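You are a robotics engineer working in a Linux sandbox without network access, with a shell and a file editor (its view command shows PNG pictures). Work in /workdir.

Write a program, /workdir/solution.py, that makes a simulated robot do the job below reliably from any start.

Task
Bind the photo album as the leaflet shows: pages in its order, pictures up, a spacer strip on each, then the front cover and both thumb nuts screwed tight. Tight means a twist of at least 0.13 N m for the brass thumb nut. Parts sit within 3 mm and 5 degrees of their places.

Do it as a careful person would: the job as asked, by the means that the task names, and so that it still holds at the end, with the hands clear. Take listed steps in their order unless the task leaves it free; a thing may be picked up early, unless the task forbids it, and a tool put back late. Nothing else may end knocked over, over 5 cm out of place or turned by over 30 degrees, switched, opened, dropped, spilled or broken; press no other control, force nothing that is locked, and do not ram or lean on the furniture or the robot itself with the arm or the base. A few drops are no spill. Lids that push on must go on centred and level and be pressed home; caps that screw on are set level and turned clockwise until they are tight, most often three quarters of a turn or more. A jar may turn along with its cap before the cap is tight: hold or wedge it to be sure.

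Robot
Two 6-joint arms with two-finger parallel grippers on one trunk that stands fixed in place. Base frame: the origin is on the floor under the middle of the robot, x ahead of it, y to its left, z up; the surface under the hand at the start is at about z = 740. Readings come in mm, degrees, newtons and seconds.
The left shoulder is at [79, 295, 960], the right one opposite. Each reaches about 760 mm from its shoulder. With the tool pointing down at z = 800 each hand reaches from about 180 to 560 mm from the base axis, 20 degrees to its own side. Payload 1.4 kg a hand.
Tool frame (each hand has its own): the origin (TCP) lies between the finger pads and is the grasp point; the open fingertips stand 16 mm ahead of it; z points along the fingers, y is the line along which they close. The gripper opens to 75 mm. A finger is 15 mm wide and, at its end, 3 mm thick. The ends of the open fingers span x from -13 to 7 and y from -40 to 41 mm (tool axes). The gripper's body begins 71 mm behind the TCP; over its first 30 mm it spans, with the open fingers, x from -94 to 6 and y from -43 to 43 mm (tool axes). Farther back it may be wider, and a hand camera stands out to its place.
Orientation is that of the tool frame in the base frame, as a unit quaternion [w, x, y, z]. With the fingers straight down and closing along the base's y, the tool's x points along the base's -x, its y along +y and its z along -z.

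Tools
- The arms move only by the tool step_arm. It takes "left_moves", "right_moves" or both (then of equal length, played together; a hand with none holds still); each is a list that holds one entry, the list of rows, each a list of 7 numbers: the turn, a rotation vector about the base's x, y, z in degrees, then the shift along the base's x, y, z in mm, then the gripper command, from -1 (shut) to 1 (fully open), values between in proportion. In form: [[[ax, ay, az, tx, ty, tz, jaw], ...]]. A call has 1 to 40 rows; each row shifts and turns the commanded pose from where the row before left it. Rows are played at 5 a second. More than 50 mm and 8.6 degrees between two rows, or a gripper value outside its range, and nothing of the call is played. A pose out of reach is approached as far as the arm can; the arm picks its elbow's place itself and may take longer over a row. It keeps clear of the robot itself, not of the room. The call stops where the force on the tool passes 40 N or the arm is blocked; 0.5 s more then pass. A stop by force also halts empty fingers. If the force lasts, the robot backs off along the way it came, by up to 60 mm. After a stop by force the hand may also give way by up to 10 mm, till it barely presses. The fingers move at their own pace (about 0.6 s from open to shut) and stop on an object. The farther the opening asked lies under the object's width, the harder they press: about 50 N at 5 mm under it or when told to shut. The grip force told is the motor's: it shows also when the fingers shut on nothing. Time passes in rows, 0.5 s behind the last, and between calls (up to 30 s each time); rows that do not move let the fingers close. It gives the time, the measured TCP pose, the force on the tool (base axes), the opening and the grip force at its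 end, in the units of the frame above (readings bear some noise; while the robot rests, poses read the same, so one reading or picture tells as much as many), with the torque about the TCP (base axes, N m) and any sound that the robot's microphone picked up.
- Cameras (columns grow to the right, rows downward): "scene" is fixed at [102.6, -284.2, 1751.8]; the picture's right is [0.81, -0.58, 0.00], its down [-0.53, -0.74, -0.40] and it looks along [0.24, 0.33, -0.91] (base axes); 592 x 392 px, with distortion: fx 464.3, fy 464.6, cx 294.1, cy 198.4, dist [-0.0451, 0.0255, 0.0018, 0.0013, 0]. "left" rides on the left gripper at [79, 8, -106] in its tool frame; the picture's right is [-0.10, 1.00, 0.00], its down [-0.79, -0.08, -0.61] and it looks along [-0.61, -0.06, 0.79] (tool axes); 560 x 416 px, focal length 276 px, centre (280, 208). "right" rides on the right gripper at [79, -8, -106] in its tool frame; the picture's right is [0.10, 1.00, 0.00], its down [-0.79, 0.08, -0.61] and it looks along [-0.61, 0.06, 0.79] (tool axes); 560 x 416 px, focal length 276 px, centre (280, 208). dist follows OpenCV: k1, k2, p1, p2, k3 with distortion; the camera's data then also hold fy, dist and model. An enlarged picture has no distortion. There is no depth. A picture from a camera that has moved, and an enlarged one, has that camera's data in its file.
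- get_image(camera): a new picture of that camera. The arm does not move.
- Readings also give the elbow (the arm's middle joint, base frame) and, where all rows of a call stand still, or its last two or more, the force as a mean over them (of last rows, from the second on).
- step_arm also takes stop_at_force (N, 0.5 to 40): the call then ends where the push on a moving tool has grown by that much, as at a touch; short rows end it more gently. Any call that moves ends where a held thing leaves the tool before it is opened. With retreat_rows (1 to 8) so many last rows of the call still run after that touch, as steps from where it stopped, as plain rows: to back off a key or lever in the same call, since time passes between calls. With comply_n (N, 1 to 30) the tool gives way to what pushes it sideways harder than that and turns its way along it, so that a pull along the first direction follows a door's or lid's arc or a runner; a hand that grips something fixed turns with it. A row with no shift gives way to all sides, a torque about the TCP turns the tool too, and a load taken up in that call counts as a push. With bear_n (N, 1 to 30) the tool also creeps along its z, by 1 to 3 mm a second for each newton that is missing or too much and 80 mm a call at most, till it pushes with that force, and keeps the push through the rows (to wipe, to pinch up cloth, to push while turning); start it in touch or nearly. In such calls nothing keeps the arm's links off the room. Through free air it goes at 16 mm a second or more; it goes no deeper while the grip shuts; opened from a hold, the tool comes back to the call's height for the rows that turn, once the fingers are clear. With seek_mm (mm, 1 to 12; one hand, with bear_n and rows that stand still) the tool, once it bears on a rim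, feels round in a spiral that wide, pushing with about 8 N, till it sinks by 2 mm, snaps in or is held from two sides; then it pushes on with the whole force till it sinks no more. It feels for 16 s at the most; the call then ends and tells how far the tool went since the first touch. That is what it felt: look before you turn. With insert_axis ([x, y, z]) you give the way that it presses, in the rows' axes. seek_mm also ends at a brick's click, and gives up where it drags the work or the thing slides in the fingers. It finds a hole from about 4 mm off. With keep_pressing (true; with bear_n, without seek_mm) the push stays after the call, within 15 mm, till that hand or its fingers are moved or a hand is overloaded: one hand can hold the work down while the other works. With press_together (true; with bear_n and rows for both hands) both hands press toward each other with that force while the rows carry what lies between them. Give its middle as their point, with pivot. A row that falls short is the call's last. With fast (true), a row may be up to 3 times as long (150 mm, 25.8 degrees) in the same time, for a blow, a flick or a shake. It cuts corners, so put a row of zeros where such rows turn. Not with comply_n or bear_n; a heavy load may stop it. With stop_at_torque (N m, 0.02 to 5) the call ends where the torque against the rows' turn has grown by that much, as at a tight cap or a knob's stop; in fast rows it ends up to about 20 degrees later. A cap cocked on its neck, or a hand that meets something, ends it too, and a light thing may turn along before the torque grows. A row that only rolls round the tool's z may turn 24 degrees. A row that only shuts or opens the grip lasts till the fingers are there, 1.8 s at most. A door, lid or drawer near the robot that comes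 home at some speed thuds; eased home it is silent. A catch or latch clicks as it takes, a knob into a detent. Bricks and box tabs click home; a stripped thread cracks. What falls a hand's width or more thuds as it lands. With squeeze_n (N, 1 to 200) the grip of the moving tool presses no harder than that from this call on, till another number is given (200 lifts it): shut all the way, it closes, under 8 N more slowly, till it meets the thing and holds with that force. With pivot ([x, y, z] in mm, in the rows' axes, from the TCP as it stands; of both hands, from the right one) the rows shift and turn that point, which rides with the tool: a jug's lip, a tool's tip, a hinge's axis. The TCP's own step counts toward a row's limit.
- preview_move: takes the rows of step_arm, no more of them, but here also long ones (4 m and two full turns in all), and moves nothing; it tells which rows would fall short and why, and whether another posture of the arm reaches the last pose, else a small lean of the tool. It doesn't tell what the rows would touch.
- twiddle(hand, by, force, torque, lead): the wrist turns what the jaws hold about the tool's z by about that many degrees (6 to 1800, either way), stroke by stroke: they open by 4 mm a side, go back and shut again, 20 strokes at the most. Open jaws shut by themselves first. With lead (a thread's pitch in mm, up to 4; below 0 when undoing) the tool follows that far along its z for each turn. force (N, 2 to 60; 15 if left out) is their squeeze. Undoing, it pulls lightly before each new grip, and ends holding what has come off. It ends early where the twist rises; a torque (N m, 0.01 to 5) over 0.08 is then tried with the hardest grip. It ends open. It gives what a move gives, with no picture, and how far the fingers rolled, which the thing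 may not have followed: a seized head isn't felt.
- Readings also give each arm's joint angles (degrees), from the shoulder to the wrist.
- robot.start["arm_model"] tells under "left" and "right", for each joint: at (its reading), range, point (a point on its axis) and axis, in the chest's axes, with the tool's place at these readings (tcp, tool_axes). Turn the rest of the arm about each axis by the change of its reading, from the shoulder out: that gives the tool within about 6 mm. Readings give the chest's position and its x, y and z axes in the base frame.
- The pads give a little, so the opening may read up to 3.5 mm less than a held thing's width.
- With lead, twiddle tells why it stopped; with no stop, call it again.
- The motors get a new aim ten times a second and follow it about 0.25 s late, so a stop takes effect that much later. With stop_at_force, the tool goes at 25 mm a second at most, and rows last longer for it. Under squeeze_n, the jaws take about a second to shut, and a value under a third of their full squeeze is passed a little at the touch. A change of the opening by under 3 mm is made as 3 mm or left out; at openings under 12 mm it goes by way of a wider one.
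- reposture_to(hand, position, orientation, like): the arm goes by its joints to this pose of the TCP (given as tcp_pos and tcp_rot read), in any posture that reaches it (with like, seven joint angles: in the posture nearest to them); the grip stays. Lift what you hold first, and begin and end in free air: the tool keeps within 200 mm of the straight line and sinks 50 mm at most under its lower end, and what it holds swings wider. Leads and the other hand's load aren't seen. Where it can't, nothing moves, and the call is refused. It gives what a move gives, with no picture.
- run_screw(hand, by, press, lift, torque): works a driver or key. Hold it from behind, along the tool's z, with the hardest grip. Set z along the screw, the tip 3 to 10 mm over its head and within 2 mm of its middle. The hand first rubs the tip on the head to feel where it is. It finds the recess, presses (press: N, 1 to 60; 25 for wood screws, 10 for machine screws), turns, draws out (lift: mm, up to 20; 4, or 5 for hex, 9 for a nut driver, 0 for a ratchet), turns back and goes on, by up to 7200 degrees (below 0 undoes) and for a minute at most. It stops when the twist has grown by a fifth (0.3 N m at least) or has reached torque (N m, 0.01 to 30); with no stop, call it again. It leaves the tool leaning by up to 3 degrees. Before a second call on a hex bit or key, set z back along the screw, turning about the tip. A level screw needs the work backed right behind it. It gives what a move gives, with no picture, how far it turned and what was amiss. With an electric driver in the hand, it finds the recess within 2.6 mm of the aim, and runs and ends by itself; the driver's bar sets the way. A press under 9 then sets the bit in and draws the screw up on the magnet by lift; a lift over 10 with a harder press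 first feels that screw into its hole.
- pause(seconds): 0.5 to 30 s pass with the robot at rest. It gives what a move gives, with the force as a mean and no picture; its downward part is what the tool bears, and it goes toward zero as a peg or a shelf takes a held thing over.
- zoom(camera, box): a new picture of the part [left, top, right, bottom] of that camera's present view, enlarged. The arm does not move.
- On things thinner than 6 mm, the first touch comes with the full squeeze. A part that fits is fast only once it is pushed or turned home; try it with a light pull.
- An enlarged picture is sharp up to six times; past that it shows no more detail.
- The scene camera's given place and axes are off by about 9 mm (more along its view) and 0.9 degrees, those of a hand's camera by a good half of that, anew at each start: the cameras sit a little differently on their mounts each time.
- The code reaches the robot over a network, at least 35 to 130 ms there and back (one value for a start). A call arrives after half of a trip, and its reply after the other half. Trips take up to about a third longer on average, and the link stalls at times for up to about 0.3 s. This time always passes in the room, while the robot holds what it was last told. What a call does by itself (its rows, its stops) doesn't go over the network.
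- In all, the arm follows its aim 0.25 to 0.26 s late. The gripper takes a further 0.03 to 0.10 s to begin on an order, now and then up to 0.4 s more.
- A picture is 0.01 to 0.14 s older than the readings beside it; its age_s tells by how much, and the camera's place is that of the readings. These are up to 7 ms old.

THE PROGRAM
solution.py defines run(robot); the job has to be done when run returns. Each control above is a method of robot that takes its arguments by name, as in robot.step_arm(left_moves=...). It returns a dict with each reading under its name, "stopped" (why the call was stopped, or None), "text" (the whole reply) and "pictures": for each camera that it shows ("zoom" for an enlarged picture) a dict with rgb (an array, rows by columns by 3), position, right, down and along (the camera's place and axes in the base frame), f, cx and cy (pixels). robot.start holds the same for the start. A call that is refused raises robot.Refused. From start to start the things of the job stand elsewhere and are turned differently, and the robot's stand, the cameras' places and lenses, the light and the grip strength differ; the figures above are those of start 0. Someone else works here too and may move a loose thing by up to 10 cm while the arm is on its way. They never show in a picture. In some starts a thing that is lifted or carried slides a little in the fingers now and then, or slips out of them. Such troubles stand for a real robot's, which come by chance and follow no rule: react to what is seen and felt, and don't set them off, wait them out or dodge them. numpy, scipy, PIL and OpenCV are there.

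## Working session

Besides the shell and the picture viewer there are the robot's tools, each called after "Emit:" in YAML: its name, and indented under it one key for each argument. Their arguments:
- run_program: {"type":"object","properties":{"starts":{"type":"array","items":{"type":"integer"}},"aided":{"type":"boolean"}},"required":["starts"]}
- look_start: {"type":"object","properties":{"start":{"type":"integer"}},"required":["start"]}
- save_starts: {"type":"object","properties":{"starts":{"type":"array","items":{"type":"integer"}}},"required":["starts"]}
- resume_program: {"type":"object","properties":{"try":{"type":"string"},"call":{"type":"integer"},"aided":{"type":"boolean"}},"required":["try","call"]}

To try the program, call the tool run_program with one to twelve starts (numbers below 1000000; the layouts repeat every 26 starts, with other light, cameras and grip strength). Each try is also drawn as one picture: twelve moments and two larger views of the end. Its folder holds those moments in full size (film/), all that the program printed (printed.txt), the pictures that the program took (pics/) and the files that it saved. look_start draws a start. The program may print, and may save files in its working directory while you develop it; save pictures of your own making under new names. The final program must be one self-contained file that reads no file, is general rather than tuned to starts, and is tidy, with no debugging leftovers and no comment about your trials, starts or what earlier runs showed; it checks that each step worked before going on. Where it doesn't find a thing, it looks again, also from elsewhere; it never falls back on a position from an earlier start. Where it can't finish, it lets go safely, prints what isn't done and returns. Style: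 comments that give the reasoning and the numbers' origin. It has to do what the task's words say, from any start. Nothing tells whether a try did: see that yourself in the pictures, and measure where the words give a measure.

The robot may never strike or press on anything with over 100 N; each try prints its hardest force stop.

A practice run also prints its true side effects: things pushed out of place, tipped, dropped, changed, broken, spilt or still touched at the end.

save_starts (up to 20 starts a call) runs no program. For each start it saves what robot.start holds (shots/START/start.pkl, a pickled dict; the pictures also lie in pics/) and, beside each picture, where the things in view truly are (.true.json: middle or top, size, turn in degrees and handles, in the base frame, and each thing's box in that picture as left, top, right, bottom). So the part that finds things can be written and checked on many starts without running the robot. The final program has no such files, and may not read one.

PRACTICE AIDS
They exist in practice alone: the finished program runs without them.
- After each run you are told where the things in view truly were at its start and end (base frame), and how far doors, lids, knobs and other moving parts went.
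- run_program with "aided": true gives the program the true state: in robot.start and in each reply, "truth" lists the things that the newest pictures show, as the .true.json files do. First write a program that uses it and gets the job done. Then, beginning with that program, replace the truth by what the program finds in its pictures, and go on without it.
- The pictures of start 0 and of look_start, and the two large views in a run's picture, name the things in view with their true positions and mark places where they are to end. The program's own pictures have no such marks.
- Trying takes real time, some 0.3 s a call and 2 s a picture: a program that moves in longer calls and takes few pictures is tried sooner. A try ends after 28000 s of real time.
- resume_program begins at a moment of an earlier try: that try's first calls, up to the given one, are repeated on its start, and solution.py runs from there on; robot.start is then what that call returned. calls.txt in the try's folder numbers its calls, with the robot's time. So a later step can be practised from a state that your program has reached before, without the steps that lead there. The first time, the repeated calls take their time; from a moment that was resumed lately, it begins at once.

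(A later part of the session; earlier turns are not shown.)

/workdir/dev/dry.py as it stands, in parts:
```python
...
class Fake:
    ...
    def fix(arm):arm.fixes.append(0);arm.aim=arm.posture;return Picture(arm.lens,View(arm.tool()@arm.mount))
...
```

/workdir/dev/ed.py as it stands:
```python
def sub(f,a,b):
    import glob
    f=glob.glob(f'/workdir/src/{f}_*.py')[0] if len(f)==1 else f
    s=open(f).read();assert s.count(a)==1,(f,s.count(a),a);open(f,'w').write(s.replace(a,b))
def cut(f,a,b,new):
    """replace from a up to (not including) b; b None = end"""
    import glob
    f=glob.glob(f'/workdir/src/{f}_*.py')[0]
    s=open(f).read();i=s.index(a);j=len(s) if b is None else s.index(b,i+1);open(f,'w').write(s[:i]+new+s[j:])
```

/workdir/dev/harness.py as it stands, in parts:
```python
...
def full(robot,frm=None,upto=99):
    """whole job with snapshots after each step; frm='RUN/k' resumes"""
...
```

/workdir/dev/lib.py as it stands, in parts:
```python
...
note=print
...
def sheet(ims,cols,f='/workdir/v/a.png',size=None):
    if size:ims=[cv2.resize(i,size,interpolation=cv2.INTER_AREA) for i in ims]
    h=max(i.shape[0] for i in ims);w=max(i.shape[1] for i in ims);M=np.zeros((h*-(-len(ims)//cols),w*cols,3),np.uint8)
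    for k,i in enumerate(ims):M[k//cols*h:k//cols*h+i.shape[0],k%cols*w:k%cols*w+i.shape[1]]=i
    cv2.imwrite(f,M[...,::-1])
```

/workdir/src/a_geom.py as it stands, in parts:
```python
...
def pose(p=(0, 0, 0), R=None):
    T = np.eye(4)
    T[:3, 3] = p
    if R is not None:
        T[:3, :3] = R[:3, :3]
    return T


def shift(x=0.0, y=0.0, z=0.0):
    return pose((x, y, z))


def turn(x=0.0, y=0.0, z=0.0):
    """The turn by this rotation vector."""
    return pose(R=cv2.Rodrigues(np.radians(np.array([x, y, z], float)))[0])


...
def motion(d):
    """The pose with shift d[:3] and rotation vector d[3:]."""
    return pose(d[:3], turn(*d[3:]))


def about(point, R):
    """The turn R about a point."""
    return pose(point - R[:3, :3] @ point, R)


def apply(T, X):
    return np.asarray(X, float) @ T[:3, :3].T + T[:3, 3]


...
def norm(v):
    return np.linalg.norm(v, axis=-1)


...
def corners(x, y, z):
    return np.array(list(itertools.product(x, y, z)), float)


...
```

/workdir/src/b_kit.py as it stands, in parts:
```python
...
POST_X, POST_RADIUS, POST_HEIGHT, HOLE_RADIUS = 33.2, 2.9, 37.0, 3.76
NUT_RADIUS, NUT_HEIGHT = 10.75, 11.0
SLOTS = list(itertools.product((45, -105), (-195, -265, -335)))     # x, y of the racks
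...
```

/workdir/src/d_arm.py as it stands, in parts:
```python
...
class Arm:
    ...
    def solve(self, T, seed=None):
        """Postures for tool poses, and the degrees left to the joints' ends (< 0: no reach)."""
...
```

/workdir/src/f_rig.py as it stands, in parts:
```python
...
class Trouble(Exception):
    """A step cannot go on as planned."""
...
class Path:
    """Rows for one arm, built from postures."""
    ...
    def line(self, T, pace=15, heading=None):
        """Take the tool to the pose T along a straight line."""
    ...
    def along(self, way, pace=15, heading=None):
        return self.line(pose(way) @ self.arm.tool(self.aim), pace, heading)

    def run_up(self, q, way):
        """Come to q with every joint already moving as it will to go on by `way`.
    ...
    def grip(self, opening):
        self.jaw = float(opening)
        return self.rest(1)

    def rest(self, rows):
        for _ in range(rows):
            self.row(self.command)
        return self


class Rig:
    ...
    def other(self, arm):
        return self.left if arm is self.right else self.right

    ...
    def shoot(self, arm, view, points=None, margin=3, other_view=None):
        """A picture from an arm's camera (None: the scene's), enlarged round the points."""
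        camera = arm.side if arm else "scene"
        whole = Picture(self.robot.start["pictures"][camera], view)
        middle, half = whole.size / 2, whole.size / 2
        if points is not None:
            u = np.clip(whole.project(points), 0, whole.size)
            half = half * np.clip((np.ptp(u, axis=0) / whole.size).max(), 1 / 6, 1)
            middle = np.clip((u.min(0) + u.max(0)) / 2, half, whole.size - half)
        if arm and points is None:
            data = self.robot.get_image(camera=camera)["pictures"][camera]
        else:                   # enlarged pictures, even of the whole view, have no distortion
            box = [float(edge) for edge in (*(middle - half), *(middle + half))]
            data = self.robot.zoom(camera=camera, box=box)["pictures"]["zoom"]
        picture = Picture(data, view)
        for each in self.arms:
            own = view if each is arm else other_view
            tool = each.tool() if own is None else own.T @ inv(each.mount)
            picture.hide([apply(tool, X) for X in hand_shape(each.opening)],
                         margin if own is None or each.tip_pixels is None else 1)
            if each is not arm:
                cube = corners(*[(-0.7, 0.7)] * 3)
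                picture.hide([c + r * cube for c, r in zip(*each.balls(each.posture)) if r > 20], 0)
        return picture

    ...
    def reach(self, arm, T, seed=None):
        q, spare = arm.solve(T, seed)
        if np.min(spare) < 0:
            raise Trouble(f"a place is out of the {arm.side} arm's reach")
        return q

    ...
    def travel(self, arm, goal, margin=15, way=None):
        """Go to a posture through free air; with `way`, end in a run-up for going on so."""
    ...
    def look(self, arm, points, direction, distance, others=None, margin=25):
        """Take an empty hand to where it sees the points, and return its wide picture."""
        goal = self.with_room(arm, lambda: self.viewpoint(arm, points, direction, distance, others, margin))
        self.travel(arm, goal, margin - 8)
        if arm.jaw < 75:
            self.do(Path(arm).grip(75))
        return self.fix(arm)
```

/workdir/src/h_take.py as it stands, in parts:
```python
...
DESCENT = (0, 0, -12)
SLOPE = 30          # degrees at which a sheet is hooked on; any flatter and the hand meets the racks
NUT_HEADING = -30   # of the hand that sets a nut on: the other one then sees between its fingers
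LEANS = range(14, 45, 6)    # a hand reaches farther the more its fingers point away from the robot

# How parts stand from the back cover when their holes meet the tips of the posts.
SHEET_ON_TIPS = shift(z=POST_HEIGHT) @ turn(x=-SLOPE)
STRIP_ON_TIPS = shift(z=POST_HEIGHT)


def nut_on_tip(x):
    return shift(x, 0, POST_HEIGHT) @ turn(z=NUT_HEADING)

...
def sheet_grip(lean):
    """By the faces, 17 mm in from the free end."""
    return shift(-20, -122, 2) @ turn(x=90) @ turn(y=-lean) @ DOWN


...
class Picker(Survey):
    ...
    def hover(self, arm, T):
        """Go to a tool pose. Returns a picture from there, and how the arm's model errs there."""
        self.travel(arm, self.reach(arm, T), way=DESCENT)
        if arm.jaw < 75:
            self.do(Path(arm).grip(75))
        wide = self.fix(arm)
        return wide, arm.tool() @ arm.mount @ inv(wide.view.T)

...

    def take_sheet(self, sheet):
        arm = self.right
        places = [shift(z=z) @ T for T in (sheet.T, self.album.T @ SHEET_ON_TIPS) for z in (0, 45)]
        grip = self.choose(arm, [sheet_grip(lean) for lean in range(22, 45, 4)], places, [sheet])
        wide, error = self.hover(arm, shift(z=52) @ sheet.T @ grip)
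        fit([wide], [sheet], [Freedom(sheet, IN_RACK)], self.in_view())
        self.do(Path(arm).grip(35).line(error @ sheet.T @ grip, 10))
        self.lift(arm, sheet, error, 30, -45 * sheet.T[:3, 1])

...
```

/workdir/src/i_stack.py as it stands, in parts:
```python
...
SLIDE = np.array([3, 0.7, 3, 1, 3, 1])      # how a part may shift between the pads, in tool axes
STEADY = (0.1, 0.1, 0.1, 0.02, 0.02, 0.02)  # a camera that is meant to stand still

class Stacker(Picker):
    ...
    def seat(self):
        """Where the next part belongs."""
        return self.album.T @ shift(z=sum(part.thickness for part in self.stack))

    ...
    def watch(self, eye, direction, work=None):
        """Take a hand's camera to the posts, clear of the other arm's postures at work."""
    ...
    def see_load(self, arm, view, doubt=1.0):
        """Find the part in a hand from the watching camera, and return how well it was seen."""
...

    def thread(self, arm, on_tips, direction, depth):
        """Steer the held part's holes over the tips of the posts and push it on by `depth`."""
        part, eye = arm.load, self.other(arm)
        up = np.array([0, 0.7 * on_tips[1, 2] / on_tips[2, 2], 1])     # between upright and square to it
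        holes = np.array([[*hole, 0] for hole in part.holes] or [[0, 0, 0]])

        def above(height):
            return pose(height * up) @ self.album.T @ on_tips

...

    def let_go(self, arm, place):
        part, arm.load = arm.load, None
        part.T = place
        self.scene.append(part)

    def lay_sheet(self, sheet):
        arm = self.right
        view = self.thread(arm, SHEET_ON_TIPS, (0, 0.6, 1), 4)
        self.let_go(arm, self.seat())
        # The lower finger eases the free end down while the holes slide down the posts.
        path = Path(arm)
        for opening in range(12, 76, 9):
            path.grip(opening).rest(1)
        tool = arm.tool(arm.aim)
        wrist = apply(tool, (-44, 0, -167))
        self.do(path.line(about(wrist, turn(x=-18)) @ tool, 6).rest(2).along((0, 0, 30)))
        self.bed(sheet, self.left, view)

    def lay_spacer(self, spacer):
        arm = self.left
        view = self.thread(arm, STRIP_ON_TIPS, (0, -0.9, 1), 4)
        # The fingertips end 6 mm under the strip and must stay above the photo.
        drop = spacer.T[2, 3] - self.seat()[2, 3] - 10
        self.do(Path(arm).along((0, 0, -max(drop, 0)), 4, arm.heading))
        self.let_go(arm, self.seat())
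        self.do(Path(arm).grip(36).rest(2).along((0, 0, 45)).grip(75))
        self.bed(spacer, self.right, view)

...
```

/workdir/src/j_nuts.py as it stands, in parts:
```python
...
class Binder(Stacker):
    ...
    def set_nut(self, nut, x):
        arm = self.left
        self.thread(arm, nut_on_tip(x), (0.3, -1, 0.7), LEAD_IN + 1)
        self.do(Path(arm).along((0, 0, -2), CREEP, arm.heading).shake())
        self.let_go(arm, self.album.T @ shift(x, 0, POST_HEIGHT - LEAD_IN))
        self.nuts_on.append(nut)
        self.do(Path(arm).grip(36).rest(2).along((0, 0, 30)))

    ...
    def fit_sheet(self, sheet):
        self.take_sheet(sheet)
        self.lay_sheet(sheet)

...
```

```bash
cd /workdir/dev; python - <<'EOF'
from ed import *
sub('b','10.75, 11.0','10.85, 11.0')
sub('f','''            half = half * np.clip((np.ptp(u, axis=0) / whole.size).max(), 1 / 6, 1)
''','''            # Past 4 pixels to the mm a picture shows rounded edges that the models lack.
            least = max(1 / 6, whole.f / (4 * norm(points.mean(0) - view.T[:3, 3])))
            half = half * np.clip((np.ptp(u, axis=0) / whole.size).max(), least, 1)
''')
sub('f','''        if arm.jaw < 75:
            self.do(Path(arm).grip(75))
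        return self.fix(arm)''','''        # A joint that is commanded ahead creeps on, so the lead is taken off for a steady view.
        self.do(Path(arm).to(arm.posture, heading=np.zeros(6)).grip(75).rest(2))
        return self.fix(arm)''')
cut('h','SLOPE = 30','NUT_HEADING','')
sub('h','''# How parts stand from the back cover when their holes meet the tips of the posts.
SHEET_ON_TIPS = shift(z=POST_HEIGHT) @ turn(x=-SLOPE)
STRIP_ON_TIPS = shift(z=POST_HEIGHT)

''','''
# How parts stand from the back cover when their holes meet the tips of the posts.

def on_tips(slope):
    return shift(z=POST_HEIGHT) @ turn(x=-slope)

''')
cut('h','    def take_sheet','        wide, error = self.hover(arm, shift(z=52)','''    def plan_sheet(self, sheet):
        """A grip for a sheet, and the least slope at which it can be held to the posts.

        The flatter it is, the better it slides on, but the wrist has to stay above the
        sheets that are still in the racks.
        """
        arm = self.right
        plans = [(sheet_grip(lean), slope) for slope in range(16, 35) for lean in (22, 16, 28, 34, 40)]
        poses = [shift(z=z) @ T @ grip for grip, slope in plans
                 for T, heights in ((sheet.T, (0, 52)), (self.album.T @ on_tips(slope), (-4, 25))) for z in heights]
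        q, spare = arm.solve(np.array(poses))
        good = ((spare > 3) & (self.room(arm, q, [sheet], 30, []) > 3)).reshape(-1, 4).all(1)
        if not good.any():
            raise Trouble(f"there is no way to bring the {sheet.name} to the posts")
        return plans[good.argmax()]

    def take_sheet(self, sheet, grip):
        arm = self.right
''')
sub('j','''        self.take_sheet(sheet)
        self.lay_sheet(sheet)''','''        grip, slope = self.plan_sheet(sheet)
        note("slope", slope)
        self.take_sheet(sheet, grip)
        self.lay_sheet(sheet, slope)''')
sub('i','STEADY = (0.1, 0.1, 0.1, 0.02, 0.02, 0.02)','STEADY = (0.3, 0.3, 0.3, 0.05, 0.05, 0.05)')
cut('i','    def thread(','    def let_go','''    def thread(self, arm, place, direction, depth, push):
        """Steer the held part to its place on the tips of the posts, and `depth` down on them.

        It comes square to its own face, since that way the holes are widest, and is aimed
        `push` farther than it can go. Only then does a sloping part follow the posts.
        """
        part, eye = arm.load, self.other(arm)
        holes = np.array([[*hole, 0] for hole in part.holes] or [[0, 0, 0]])
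        axes = (self.album.T @ place)[:3, :3]
        up, goal = axes[:, 2], -depth * axes[2]

        def above(height):
            return self.album.T @ place @ shift(z=height)

        def offsets():      # of the holes from the tips, in the part's axes
            return apply(inv(above(0)) @ part.T, holes) - holes

        work = [self.reach(arm, above(height) @ inv(arm.load_in_hand)) for height in (-4, 22)]
        view = self.watch(eye, direction, work)
        self.travel(arm, work[-1], way=-12 * up)
        self.see_load(arm, view, 2)
        held = inv(arm.tool(arm.aim)) @ part.T
        for attempt in range(30):
            self.do(Path(arm).run_up(self.reach(arm, above(5) @ inv(held), arm.aim), -12 * up))
            self.see_load(arm, view)
            # Part of a small miss is chance, so only part of it is corrected.
            miss = gap(inv(above(5)) @ part.T, np.eye(4))
            held = held @ motion(miss * (1 if attempt == 0 or norm(miss[:3]) > 3 else 0.6))
            note(" miss", miss)
            if norm(offsets()[:, :2]).max() > 0.8 + 0.03 * attempt or norm(miss[3:5]) > 2:
                continue
            onto = -offsets().mean(0) * (0, 0, 1) - (0, 0, push)
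            onward = goal - offsets().mean(0) * (0, 1, 0)
            self.do(Path(arm).along(axes @ onto, CREEP, arm.heading).along(axes @ onward, CREEP, arm.heading).rest(1))
            for nudge in range(4):
                self.see_load(arm, view)
                upright = offsets() @ axes.T
                note(" down", upright.ravel(), offsets()[:, 1], arm.force)
                if upright[:, 2].max() < -2.5 and norm(upright[:, :2]).max() < 1.8:
                    return view
                if nudge == 3 or norm(upright[:, :2]).max() > 3:
                    break
                # It rests on a tip: draw it toward the middle.
                toward = np.clip(goal - offsets().mean(0), -1, 1)
                self.do(Path(arm).along(axes @ toward, CREEP, arm.heading).rest(3))
            self.do(Path(arm).along((depth + push + 9) * up, 3))
        raise Trouble(f"the {part.name} does not go onto the posts")

''')
cut('i','    def lay_sheet','    def lay_spacer','''    def lay_sheet(self, sheet, slope):
        arm = self.right
        # At the end of the sheet the wrist gives 7 mm for a newton, hence the long push.
        view = self.thread(arm, on_tips(slope), (0, np.tan(np.radians(slope + 3)), 1), 5, 5)
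        self.let_go(arm, self.seat())
        # The lower finger eases the free end down, then draws out from under it.
        tool, path = arm.tool(), Path(arm)
        away = apply(self.seat(), (-20, -152, 12))
        for opening in range(12, 76, 9):
            tips = apply(tool, corners([0], (-opening / 2, opening / 2), [16]))
            if opening == 12 or tips[:, 2].min() > away[2]:
                tip = tips[tips[:, 2].argmin()]
                path.grip(opening).rest(1)
        ends = np.array([pose(away - tip) @ about(tip, turn(x=-steeper)) @ tool for steeper in range(0, 41, 2)])
        q, spare = arm.solve(ends, arm.aim)
        room = np.where(spare > 0, self.room(arm, q, self.stack + [sheet, self.album, self.board], 75), -99)
        self.do(path.line(ends[np.minimum(room, 10).argmax()], 6).rest(2).along((0, -5, 35)))
        self.bed(sheet, self.left, view)

''')
sub('i','self.thread(arm, STRIP_ON_TIPS, (0, -0.9, 1), 4)','self.thread(arm, on_tips(0), (0, -0.9, 1), 4, 1)')
sub('j','LEAD_IN + 1)','LEAD_IN, 1)')
EOF
cat > ../solution.py <<'EOF'
import sys; sys.path.insert(0,'/workdir/dev')
from harness import *
@guarded
def run(robot):
    full(robot,'025_start0/0')
EOF
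grep SNAP ../runs/025_start*/log.txt; python dry.py 21 0 | cut -c1-200
```

```text
../runs/025_start0/log.txt:SNAP 0 35
../runs/025_start21/log.txt:SNAP 0 34
  park r 2  strokes 20 55 -85  park r 1  strokes 14 70 -115  park l 0  park r 0
 21 [535.  95.   0.] 540 14.3
  park r 2  strokes 14 65 -120  park r 1  strokes 14 60 -120  park l 0  park r 0
 0 [435.  45.   0.] 526 14.5
```

Emit:
resume_program:
  try: "025_start0"
  call: 35
  aided: true

```text
start 0: the program ran to its end; ended at 1247 s after 446 calls; force stops 0; side effects: none; picture: runs/026_start0/film.png
truly, at the start (base frame, mm): pink album page middle [480.0, -216.0, 826.0], turned 90.0 degrees; brown spacer strip middle [455.0, 300.0, 760.0], turned -90.0 degrees; yellow album page middle [330.0, -146.0, 826.0], turned 90.0 degrees; brown spacer strip middle [455.0, 240.0, 760.0], turned -90.0 degrees; green album page middle [480.0, -286.0, 826.0], turned 90.0 degrees; brown spacer strip middle [455.0, 180.0, 760.0], turned -90.0 degrees; orange album page middle [480.0, -146.0, 826.0], turned 90.0 degrees; brown spacer strip middle [320.0, 305.0, 760.0], turned -90.0 degrees; purple album page middle [330.0, -216.0, 826.0], turned 90.0 degrees; brown spacer strip middle [320.0, 250.0, 760.0], turned -90.0 degrees; album front cover middle [330.0, -290.0, 826.0], turned -51.0 degrees; brass thumb nut middle [304.0, 193.0, 752.0], turned 75.0 degrees; brass thumb nut middle [293.0, 138.0, 752.0], turned -109.0 degrees; album back cover middle [435.0, 45.0, 802.0], turned -90.0 degrees; bookbinding project board middle [405.0, 0.0, 762.0], turned -90.0 degrees; keepsake box middle [415.0, -735.0, 755.0], turned -90.0 degrees
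truly, at the end (base frame, mm): pink album page middle [435.0, 44.0, 787.0], turned -91.0 degrees; yellow album page middle [436.0, 44.0, 792.0], turned -91.0 degrees; green album page middle [436.0, 45.0, 797.0], turned -91.0 degrees; orange album page middle [435.0, 44.0, 802.0], turned -91.0 degrees; purple album page middle [435.0, 44.0, 806.0], turned -91.0 degrees; album front cover middle [436.0, 44.0, 810.0], turned -90.0 degrees; brass thumb nut middle [469.0, 108.0, 817.0], turned 38.0 degrees; brass thumb nut middle [269.0, 44.0, 752.0], turned -154.0 degrees; folded red t-shirt middle [450.0, -737.0, 775.0], turned -89.0 degrees; keepsake box middle [415.0, -735.0, 755.0], turned -90.0 degrees; folded green t-shirt middle [458.0, -736.0, 754.0], turned -91.0 degrees; album back cover middle [435.0, 44.0, 802.0], turned -91.0 degrees
FAILED Trouble('no free way for the left arm')
```

```bash
cd /workdir/runs; cat > ../dev/L <<'EOF'
#!/bin/bash
# compact log view
grep -v -e SNAP -e '^spot' /workdir/runs/$1/log.txt | sed -E 's/ +/ /g; s/\[ /[/g; s/ \]/]/g; s/([^0-9])0\./\1./g' | cut -c1-170
EOF
chmod +x ../dev/L; ../dev/L 026_start0 | wc -l;  ../dev/L 026_start0 | head -70
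```

```text
178
== 0 the pink page 35
slope 27
opening pink page 4.2
watch [.98 .96] [-.03 63.97 785.] .04
 seen [.85 .85 .83] 2 seen [.82 .91 .77] 1.0 miss [-.84 .35 -1.43 -.05 .05 .26]
 seen [.82 .9 .81] 1.0 miss [1.35 -.38 .84 .05 .07 -.27]
 seen [.84 .89 .79] 1.0 miss [-.55 .29 .6 -.15 -.06 -.08]
 seen [.81 .85 .63] 1.0 down [-.27 .16 -6.55 -.27 .46 -6.28] [3.12 3.26] [-.2 . .4]
pink page seated 0 [-.37 -.04 .88 -.19 .05 -.52] .95
== 1 its spacer strip 57
opening spacer strip 19.5
watch [.94 .94 .95] [.01 63.86 785.] -.07
 seen [.79 .93 .84 .89] 2 seen [.74 .87 .81 .83] 1.0 miss [-.28 -.55 -.35 -.03 .36 .34]
 seen [.88 .86 .75 .87] 1.0 down [-.28 -.23 -4.52 -.28 -.39 -4.18] [-.23 -.39] [.3 .2 .6]
spacer strip seated 0 [-.81 .1 .13 -.05 .15 -.26] .9
== 2 the yellow page 79
slope 21
opening yellow page 3.9
watch [.95 .94 .91] [.02 63.36 785.] .09
 seen [.9 .75 .92 .67] 2 seen [.88 .74 .84 .64] 1.0 miss [-.28 .15 1.79 .12 .01 .15]
 seen [.87 .75 .92 .48] 1.0 down [-1.33 -.22 -6.94 -1.33 .24 -6.82] [2.28 2.67] [-.3 .4 .2]
yellow page seated 0 [-.38 1.19 .42 -.16 .06 .06] .92
== 3 its spacer strip 97
opening spacer strip 19.5
watch [.92 .85 .95] [-.21 63.52 785.] .26
 seen [.92 .91 .86 .91] 2 seen [.94 .87 .82 .93] 1.0 miss [.54 .18 1.13 -.99 -.3 -.09]
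 seen [.94 .86 .81 .93] 1.0 down [.21 .2 -4.21 .21 .02 -3.82] [.2 .02] [-.6 .3 1.]
spacer strip seated 0 [-.29 .21 .17 -.03 .31 -.22] .88
== 4 the green page 119
slope 21
opening green page 3.9
watch [.98 .91 .92] [-.21 63.21 785.] .13
 seen [.92 .95 .86 .76] 2 seen [.91 .88 .92 .77] 1.0 miss [.71 -.81 .01 -.05 -.28 -.04]
 seen [.89 .88 .92 .74] 1.0 miss [-.02 .43 .14 -.05 .33 -.11]
 seen [.9 .88 .92 .74] 1.0 down [-.87 .09 -5.86 -.87 .15 -5.61] [2.19 2.15] [. .8 1.5]
green page seated 0 [.17 .96 1.19 -.15 -.08 .07] .85
== 5 its spacer strip 139
opening spacer strip 19.5
watch [.91 .89 .98] [-.25 63.4 785.] .22
 seen [.94 .91 .85 .95] 2 seen [.93 .89 .73 .94] 1.0 miss [.37 .2 .48 -.78 -.22 -.09]
 seen [.93 .89 .75 .93] 1.0 down [.69 -. -4.8 .69 -.11 -4.52] [-. -.11] [.7 .7 .8]
spacer strip seated 0 [-.74 -.39 -1.44 . .22 -.16] .78
== 6 the orange page 161
slope 19
opening orange page 4.2
watch [.94 .93 .02] [-.03 63.13 785.] .14
 seen [.83 .94 .88 .] 2 seen [.87 .95 .92 .05] 1.0 miss [1.49 .48 .85 -.2 -. -.26]
 seen [.92 .95 .92 .26] 1.0 miss [-.66 -.34 .11 .03 -.39 .36]
 seen [.93 .94 .92 .32] 1.0 miss [-.65 -.22 -.74 -.11 .38 .19]
 seen [.92 .92 .92 .] 1.0 down [-1.1 -.11 -6.39 -1.11 .24 -6.18] [1.99 2.24] [.1 .7 1.3]
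orange page seated 0 [-.74 1.28 1.2 -.35 -.01 .04] .88
== 7 its spacer strip 183
opening spacer strip 19.5
watch [.82 .53 .74] [-.22 63.03 785.] .12
 seen [.83 .89 .55 .75] 2 seen [.76 .83 .73 .73] 1.0 miss [-.41 .44 -2.51 -.43 -.05 -.16]
 seen [.89 .82 .79 .73] 1.0 down [-.34 -.19 -3.53 -.34 -.48 -3.31] [-.19 -.48] [.8 -.8 1.5]
spacer strip seated 0 [-.07 .57 .41 -.14 -.23 .56] .92
== 8 the purple page 205
slope 16
opening purple page 3.9
watch [.97 .93 .9] [. 63.08 785.] .02
 seen [.8 .95 .92 .57] 2 seen [.85 .95 .92 .25] 1.0 miss [.17 -.48 -.18 .2 .19 -.13]
 seen [.87 .94 .92 .33] 1.0 down [-1.03 -.25 -5.95 -1.03 -.17 -5.31] [1.4 1.3] [-.6 .6 .5]
purple page seated 0 [-.69 .08 1.33 -.14 -.14 -.45] .86
== 9 its spacer strip 222
opening spacer strip 19.5
watch [.81 .93 .96] [.03 63.04 785.] -.0
 seen [.73 .85 .91 .95] 2 seen [.79 .88 .92 .95] 1.0 miss [.21 .15 -.96 .18 .15 .19]
 seen [.86 .86 .8 .91] 1.0 down [-.41 .52 -5.32 -.41 .55 -5.1] [.52 .55] [.7 .5 1.4]
spacer strip seated 0 [-.46 .17 .04 -.14 -.14 .38] .94
```

```bash
cd /workdir; dev/L 026_start0 | tail -n +60; wc -l src/*.py dev/*
```

```text
opening purple page 3.9
watch [.97 .93 .9] [. 63.08 785.] .02
 seen [.8 .95 .92 .57] 2 seen [.85 .95 .92 .25] 1.0 miss [.17 -.48 -.18 .2 .19 -.13]
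 seen [.87 .94 .92 .33] 1.0 down [-1.03 -.25 -5.95 -1.03 -.17 -5.31] [1.4 1.3] [-.6 .6 .5]
purple page seated 0 [-.69 .08 1.33 -.14 -.14 -.45] .86
== 9 its spacer strip 222
opening spacer strip 19.5
watch [.81 .93 .96] [.03 63.04 785.] -.0
 seen [.73 .85 .91 .95] 2 seen [.79 .88 .92 .95] 1.0 miss [.21 .15 -.96 .18 .15 .19]
 seen [.86 .86 .8 .91] 1.0 down [-.41 .52 -5.32 -.41 .55 -5.1] [.52 .55] [.7 .5 1.4]
spacer strip seated 0 [-.46 .17 .04 -.14 -.14 .38] .94
== 10 the front cover 244
slope 16
opening front cover 2.3
watch [.95 .94 .88] [-.02 63.13 785.] -.03
 seen [.94 .71 .92 .71] 2 seen [.97 .72 .92 .33] 1.0 miss [.9 -.12 -.62 .29 -.27 .06]
 seen [.96 .72 .92 .33] 1.0 miss [-.75 .29 1.42 -.09 -.14 -.01]
 seen [.93 .72 .92 .2] 1.0 down [-1.14 -.62 -6.8 -1.14 -.4 -6.22] [1.28 1.32] [-.2 1.4 .8]
front cover seated 0 [-1.12 -.58 -.17 .13 -.02 -.1] .93
== 11 the farther thumb nut 263
Looking again, as the thumb nut is no longer where it was.
 grip miss [-.51 -.29 1.67]
 grip miss [.09 .05 .]
opening thumb nut 20.8
watch [.93 .79 .93] [-.21 63.1 785.] -.02
 seen [.91 .94 .43 .9] 2 seen [.9 .92 .51 .87] 1.0 miss [.05 -.17 -.75 -.07 .07 -.08]
 seen [.88 .89 .42 .79] 1.0 down [.01 -.52 -4.09] [-.45] [1.2 .8 3.1]
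stroke -4.9 [.06 .08 .07] [-2.8 1.8 1.3] 20.5
stroke -5.4 [.05 .03 .03] [2.4 .1 1.3] 20.5
stroke -5.9 [.05 .03 .08] [-1. .2 .3] 20.5
stroke -6.5 [.08 .05 .07] [-3.3 1.9 -.2] 20.5
stroke -7.0 [.1 .04 .06] [-3.5 1.4 -.5] 20.5
stroke -7.5 [.05 .04 .07] [-5.3 1.9 -.4] 20.5
stroke -8.0 [.07 .04 .02] [-4.1 1.6 -.2] 20.5
stroke -8.5 [.01 .05 .06] [-3.2 2.7 -.2] 20.5
stroke -9.0 [.04 .12 .02] [-3.8 1.5 .4] 20.5
stroke -9.5 [.03 .05 .03] [-1.9 2.1 -1.3] 20.5
stroke -10.1 [.04 .03 .02] [-.4 .6 1.2] 20.8
stroke -10.6 [.07 .15 .23] [-3.6 1.1 1.] 20.5
tight [. . .09 .2 .29 .3] .04791835551173953
watch [.85 .92 .92] [.36 63.48 785.] -.26
nut gap [32.9 .21 .62] .9487179487179487
A thumb nut is down on the cover and took a twist of .29 N m.
== 12 the nearer thumb nut 362
 grip miss [.24 -1.07 16.58]
 grip miss [.09 -.98 16.28]
 grip miss [-.18 -.81 16.08]
 grip miss [-.33 -.74 15.86]
opening thumb nut .0
Looking again, as the thumb nut is not between the fingers.
 grip miss [-12.51 17.62 80.58]
 grip miss [-2.79 3.91 10.84]
 grip miss [-2.97 3.98 10.68]
 grip miss [-3.17 4. 10.63]
opening thumb nut .0
Looking again, as the thumb nut is not between the fingers.
 grip miss [-7.45 6.59 12.8]
 grip miss [-5.8 4.93 11.74]
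 grip miss [-5.44 4.78 11.74]
 grip miss [-5.18 4.62 11.81]
opening thumb nut .0
Looking again, as the thumb nut is not between the fingers.
 grip miss [-29.96 31.35 73.29]
 grip miss [-4.64 4.83 5.58]
 grip miss [-3.99 4.92 5.26]
 grip miss [-3.98 4.74 5.23]
opening thumb nut .0
Looking again, as the thumb nut is not between the fingers.
 grip miss [-17.3 6.02 9.73]
 grip miss [-11.43 2.11 9.82]
 grip miss [-11.12 1.99 9.86]
 grip miss [-10.87 1.89 9.82]
opening thumb nut .0
Looking again, as the thumb nut is not between the fingers.
Traceback (most recent call last):
 File "/workdir/src/f_rig.py", line 290, in with_room
 return plan()
 File "/workdir/src/f_rig.py", line 301, in <lambda>
 for q in self.with_room(arm, lambda: self.route(arm, before, margin)):
 ~~~~~~~~~~^^^^^^^^^^^^^^^^^^^^^
 File "/workdir/src/f_rig.py", line 205, in route
 raise Trouble(f"no free way for the {arm.side} arm")
lib.Trouble: no free way for the left arm

During handling of the above exception, another exception occurred:

Traceback (most recent call last):
 File "/workdir/dev/harness.py", line 44, in run
 with contextlib.redirect_stdout(o):f(robot)
 ~^^^^^^^
 File "solution.py", line 5, in run
 full(robot,'025_start0/0')
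 ~~~~^^^^^^^^^^^^^^^^^^^^^^
 File "/workdir/dev/harness.py", line 62, in full
 print('==',k,steps[k][0],j.robot.n);steps[k][1]();snap(j,str(k+1),k=k+1,order=order)
 ~~~~~~~~~~~^^
 File "/workdir/src/j_nuts.py", line 157, in fit_nut
 self.fit_loose(self.nuts, make_nut, *(partial(step, x=x) for step in (self.take_nut, self.set_nut, self.screw_tight)))
 ~~~~~~~~~~~~~~^^^^^^^^^^^^^^^^^^^^^^^^^^^^^^^^^^^^^^^^^^^^^^^^^^^^^^^^^^^^^^^^^^^^^^^^^^^^^^^^^^^^^^^^^^^^^^^^^^^^^^^^
 File "/workdir/src/j_nuts.py", line 137, in fit_loose
 step(part)
 ~~~~^^^^^^
 File "/workdir/src/h_take.py", line 123, in take_nut
 wide, error = self.hover(arm, shift(z=45) @ nut.T @ grip)
 ~~~~~~~~~~^^^^^^^^^^^^^^^^^^^^^^^^^^^^^^^^^
 File "/workdir/src/h_take.py", line 49, in hover
 self.travel(arm, self.reach(arm, T), way=DESCENT)
 ~~~~~~~~~~~^^^^^^^^^^^^^^^^^^^^^^^^^^^^^^^^^^^^^^
 File "/workdir/src/f_rig.py", line 301, in travel
 for q in self.with_room(arm, lambda: self.route(arm, before, margin)):
 ~~~~~~~~~~~~~~^^^^^^^^^^^^^^^^^^^^^^^^^^^^^^^^^^^^^^^^^^^^^^
 File "/workdir/src/f_rig.py", line 293, in with_room
 return plan()
 File "/workdir/src/f_rig.py", line 301, in <lambda>
 for q in self.with_room(arm, lambda: self.route(arm, before, margin)):
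 ~~~~~~~~~~^^^^^^^^^^^^^^^^^^^^^
 File "/workdir/src/f_rig.py", line 205, in route
 raise Trouble(f"no free way for the {arm.side} arm")
lib.Trouble: no free way for the left arm
     79 src/a_geom.py
    120 src/b_kit.py
    232 src/c_vision.py
    179 src/d_arm.py
    115 src/e_find.py
    314 src/f_rig.py
    146 src/g_survey.py
    148 src/h_take.py
    180 src/i_stack.py
    198 src/j_nuts.py
      3 dev/L
      0 dev/__pycache__
     28 dev/ba.py
     52 dev/ba2.py
     67 dev/base.py
     57 dev/dry.py
      9 dev/ed.py
     66 dev/harness.py
     26 dev/kin.py
     22 dev/lib.py
     30 dev/meas.py
     12 dev/nutx.py
     26 dev/ortho.py
     17 dev/plot.py
     16 dev/t.py
    150 dev/vis0.py
   2292 totalwc: dev/__pycache__: Is a directory
```

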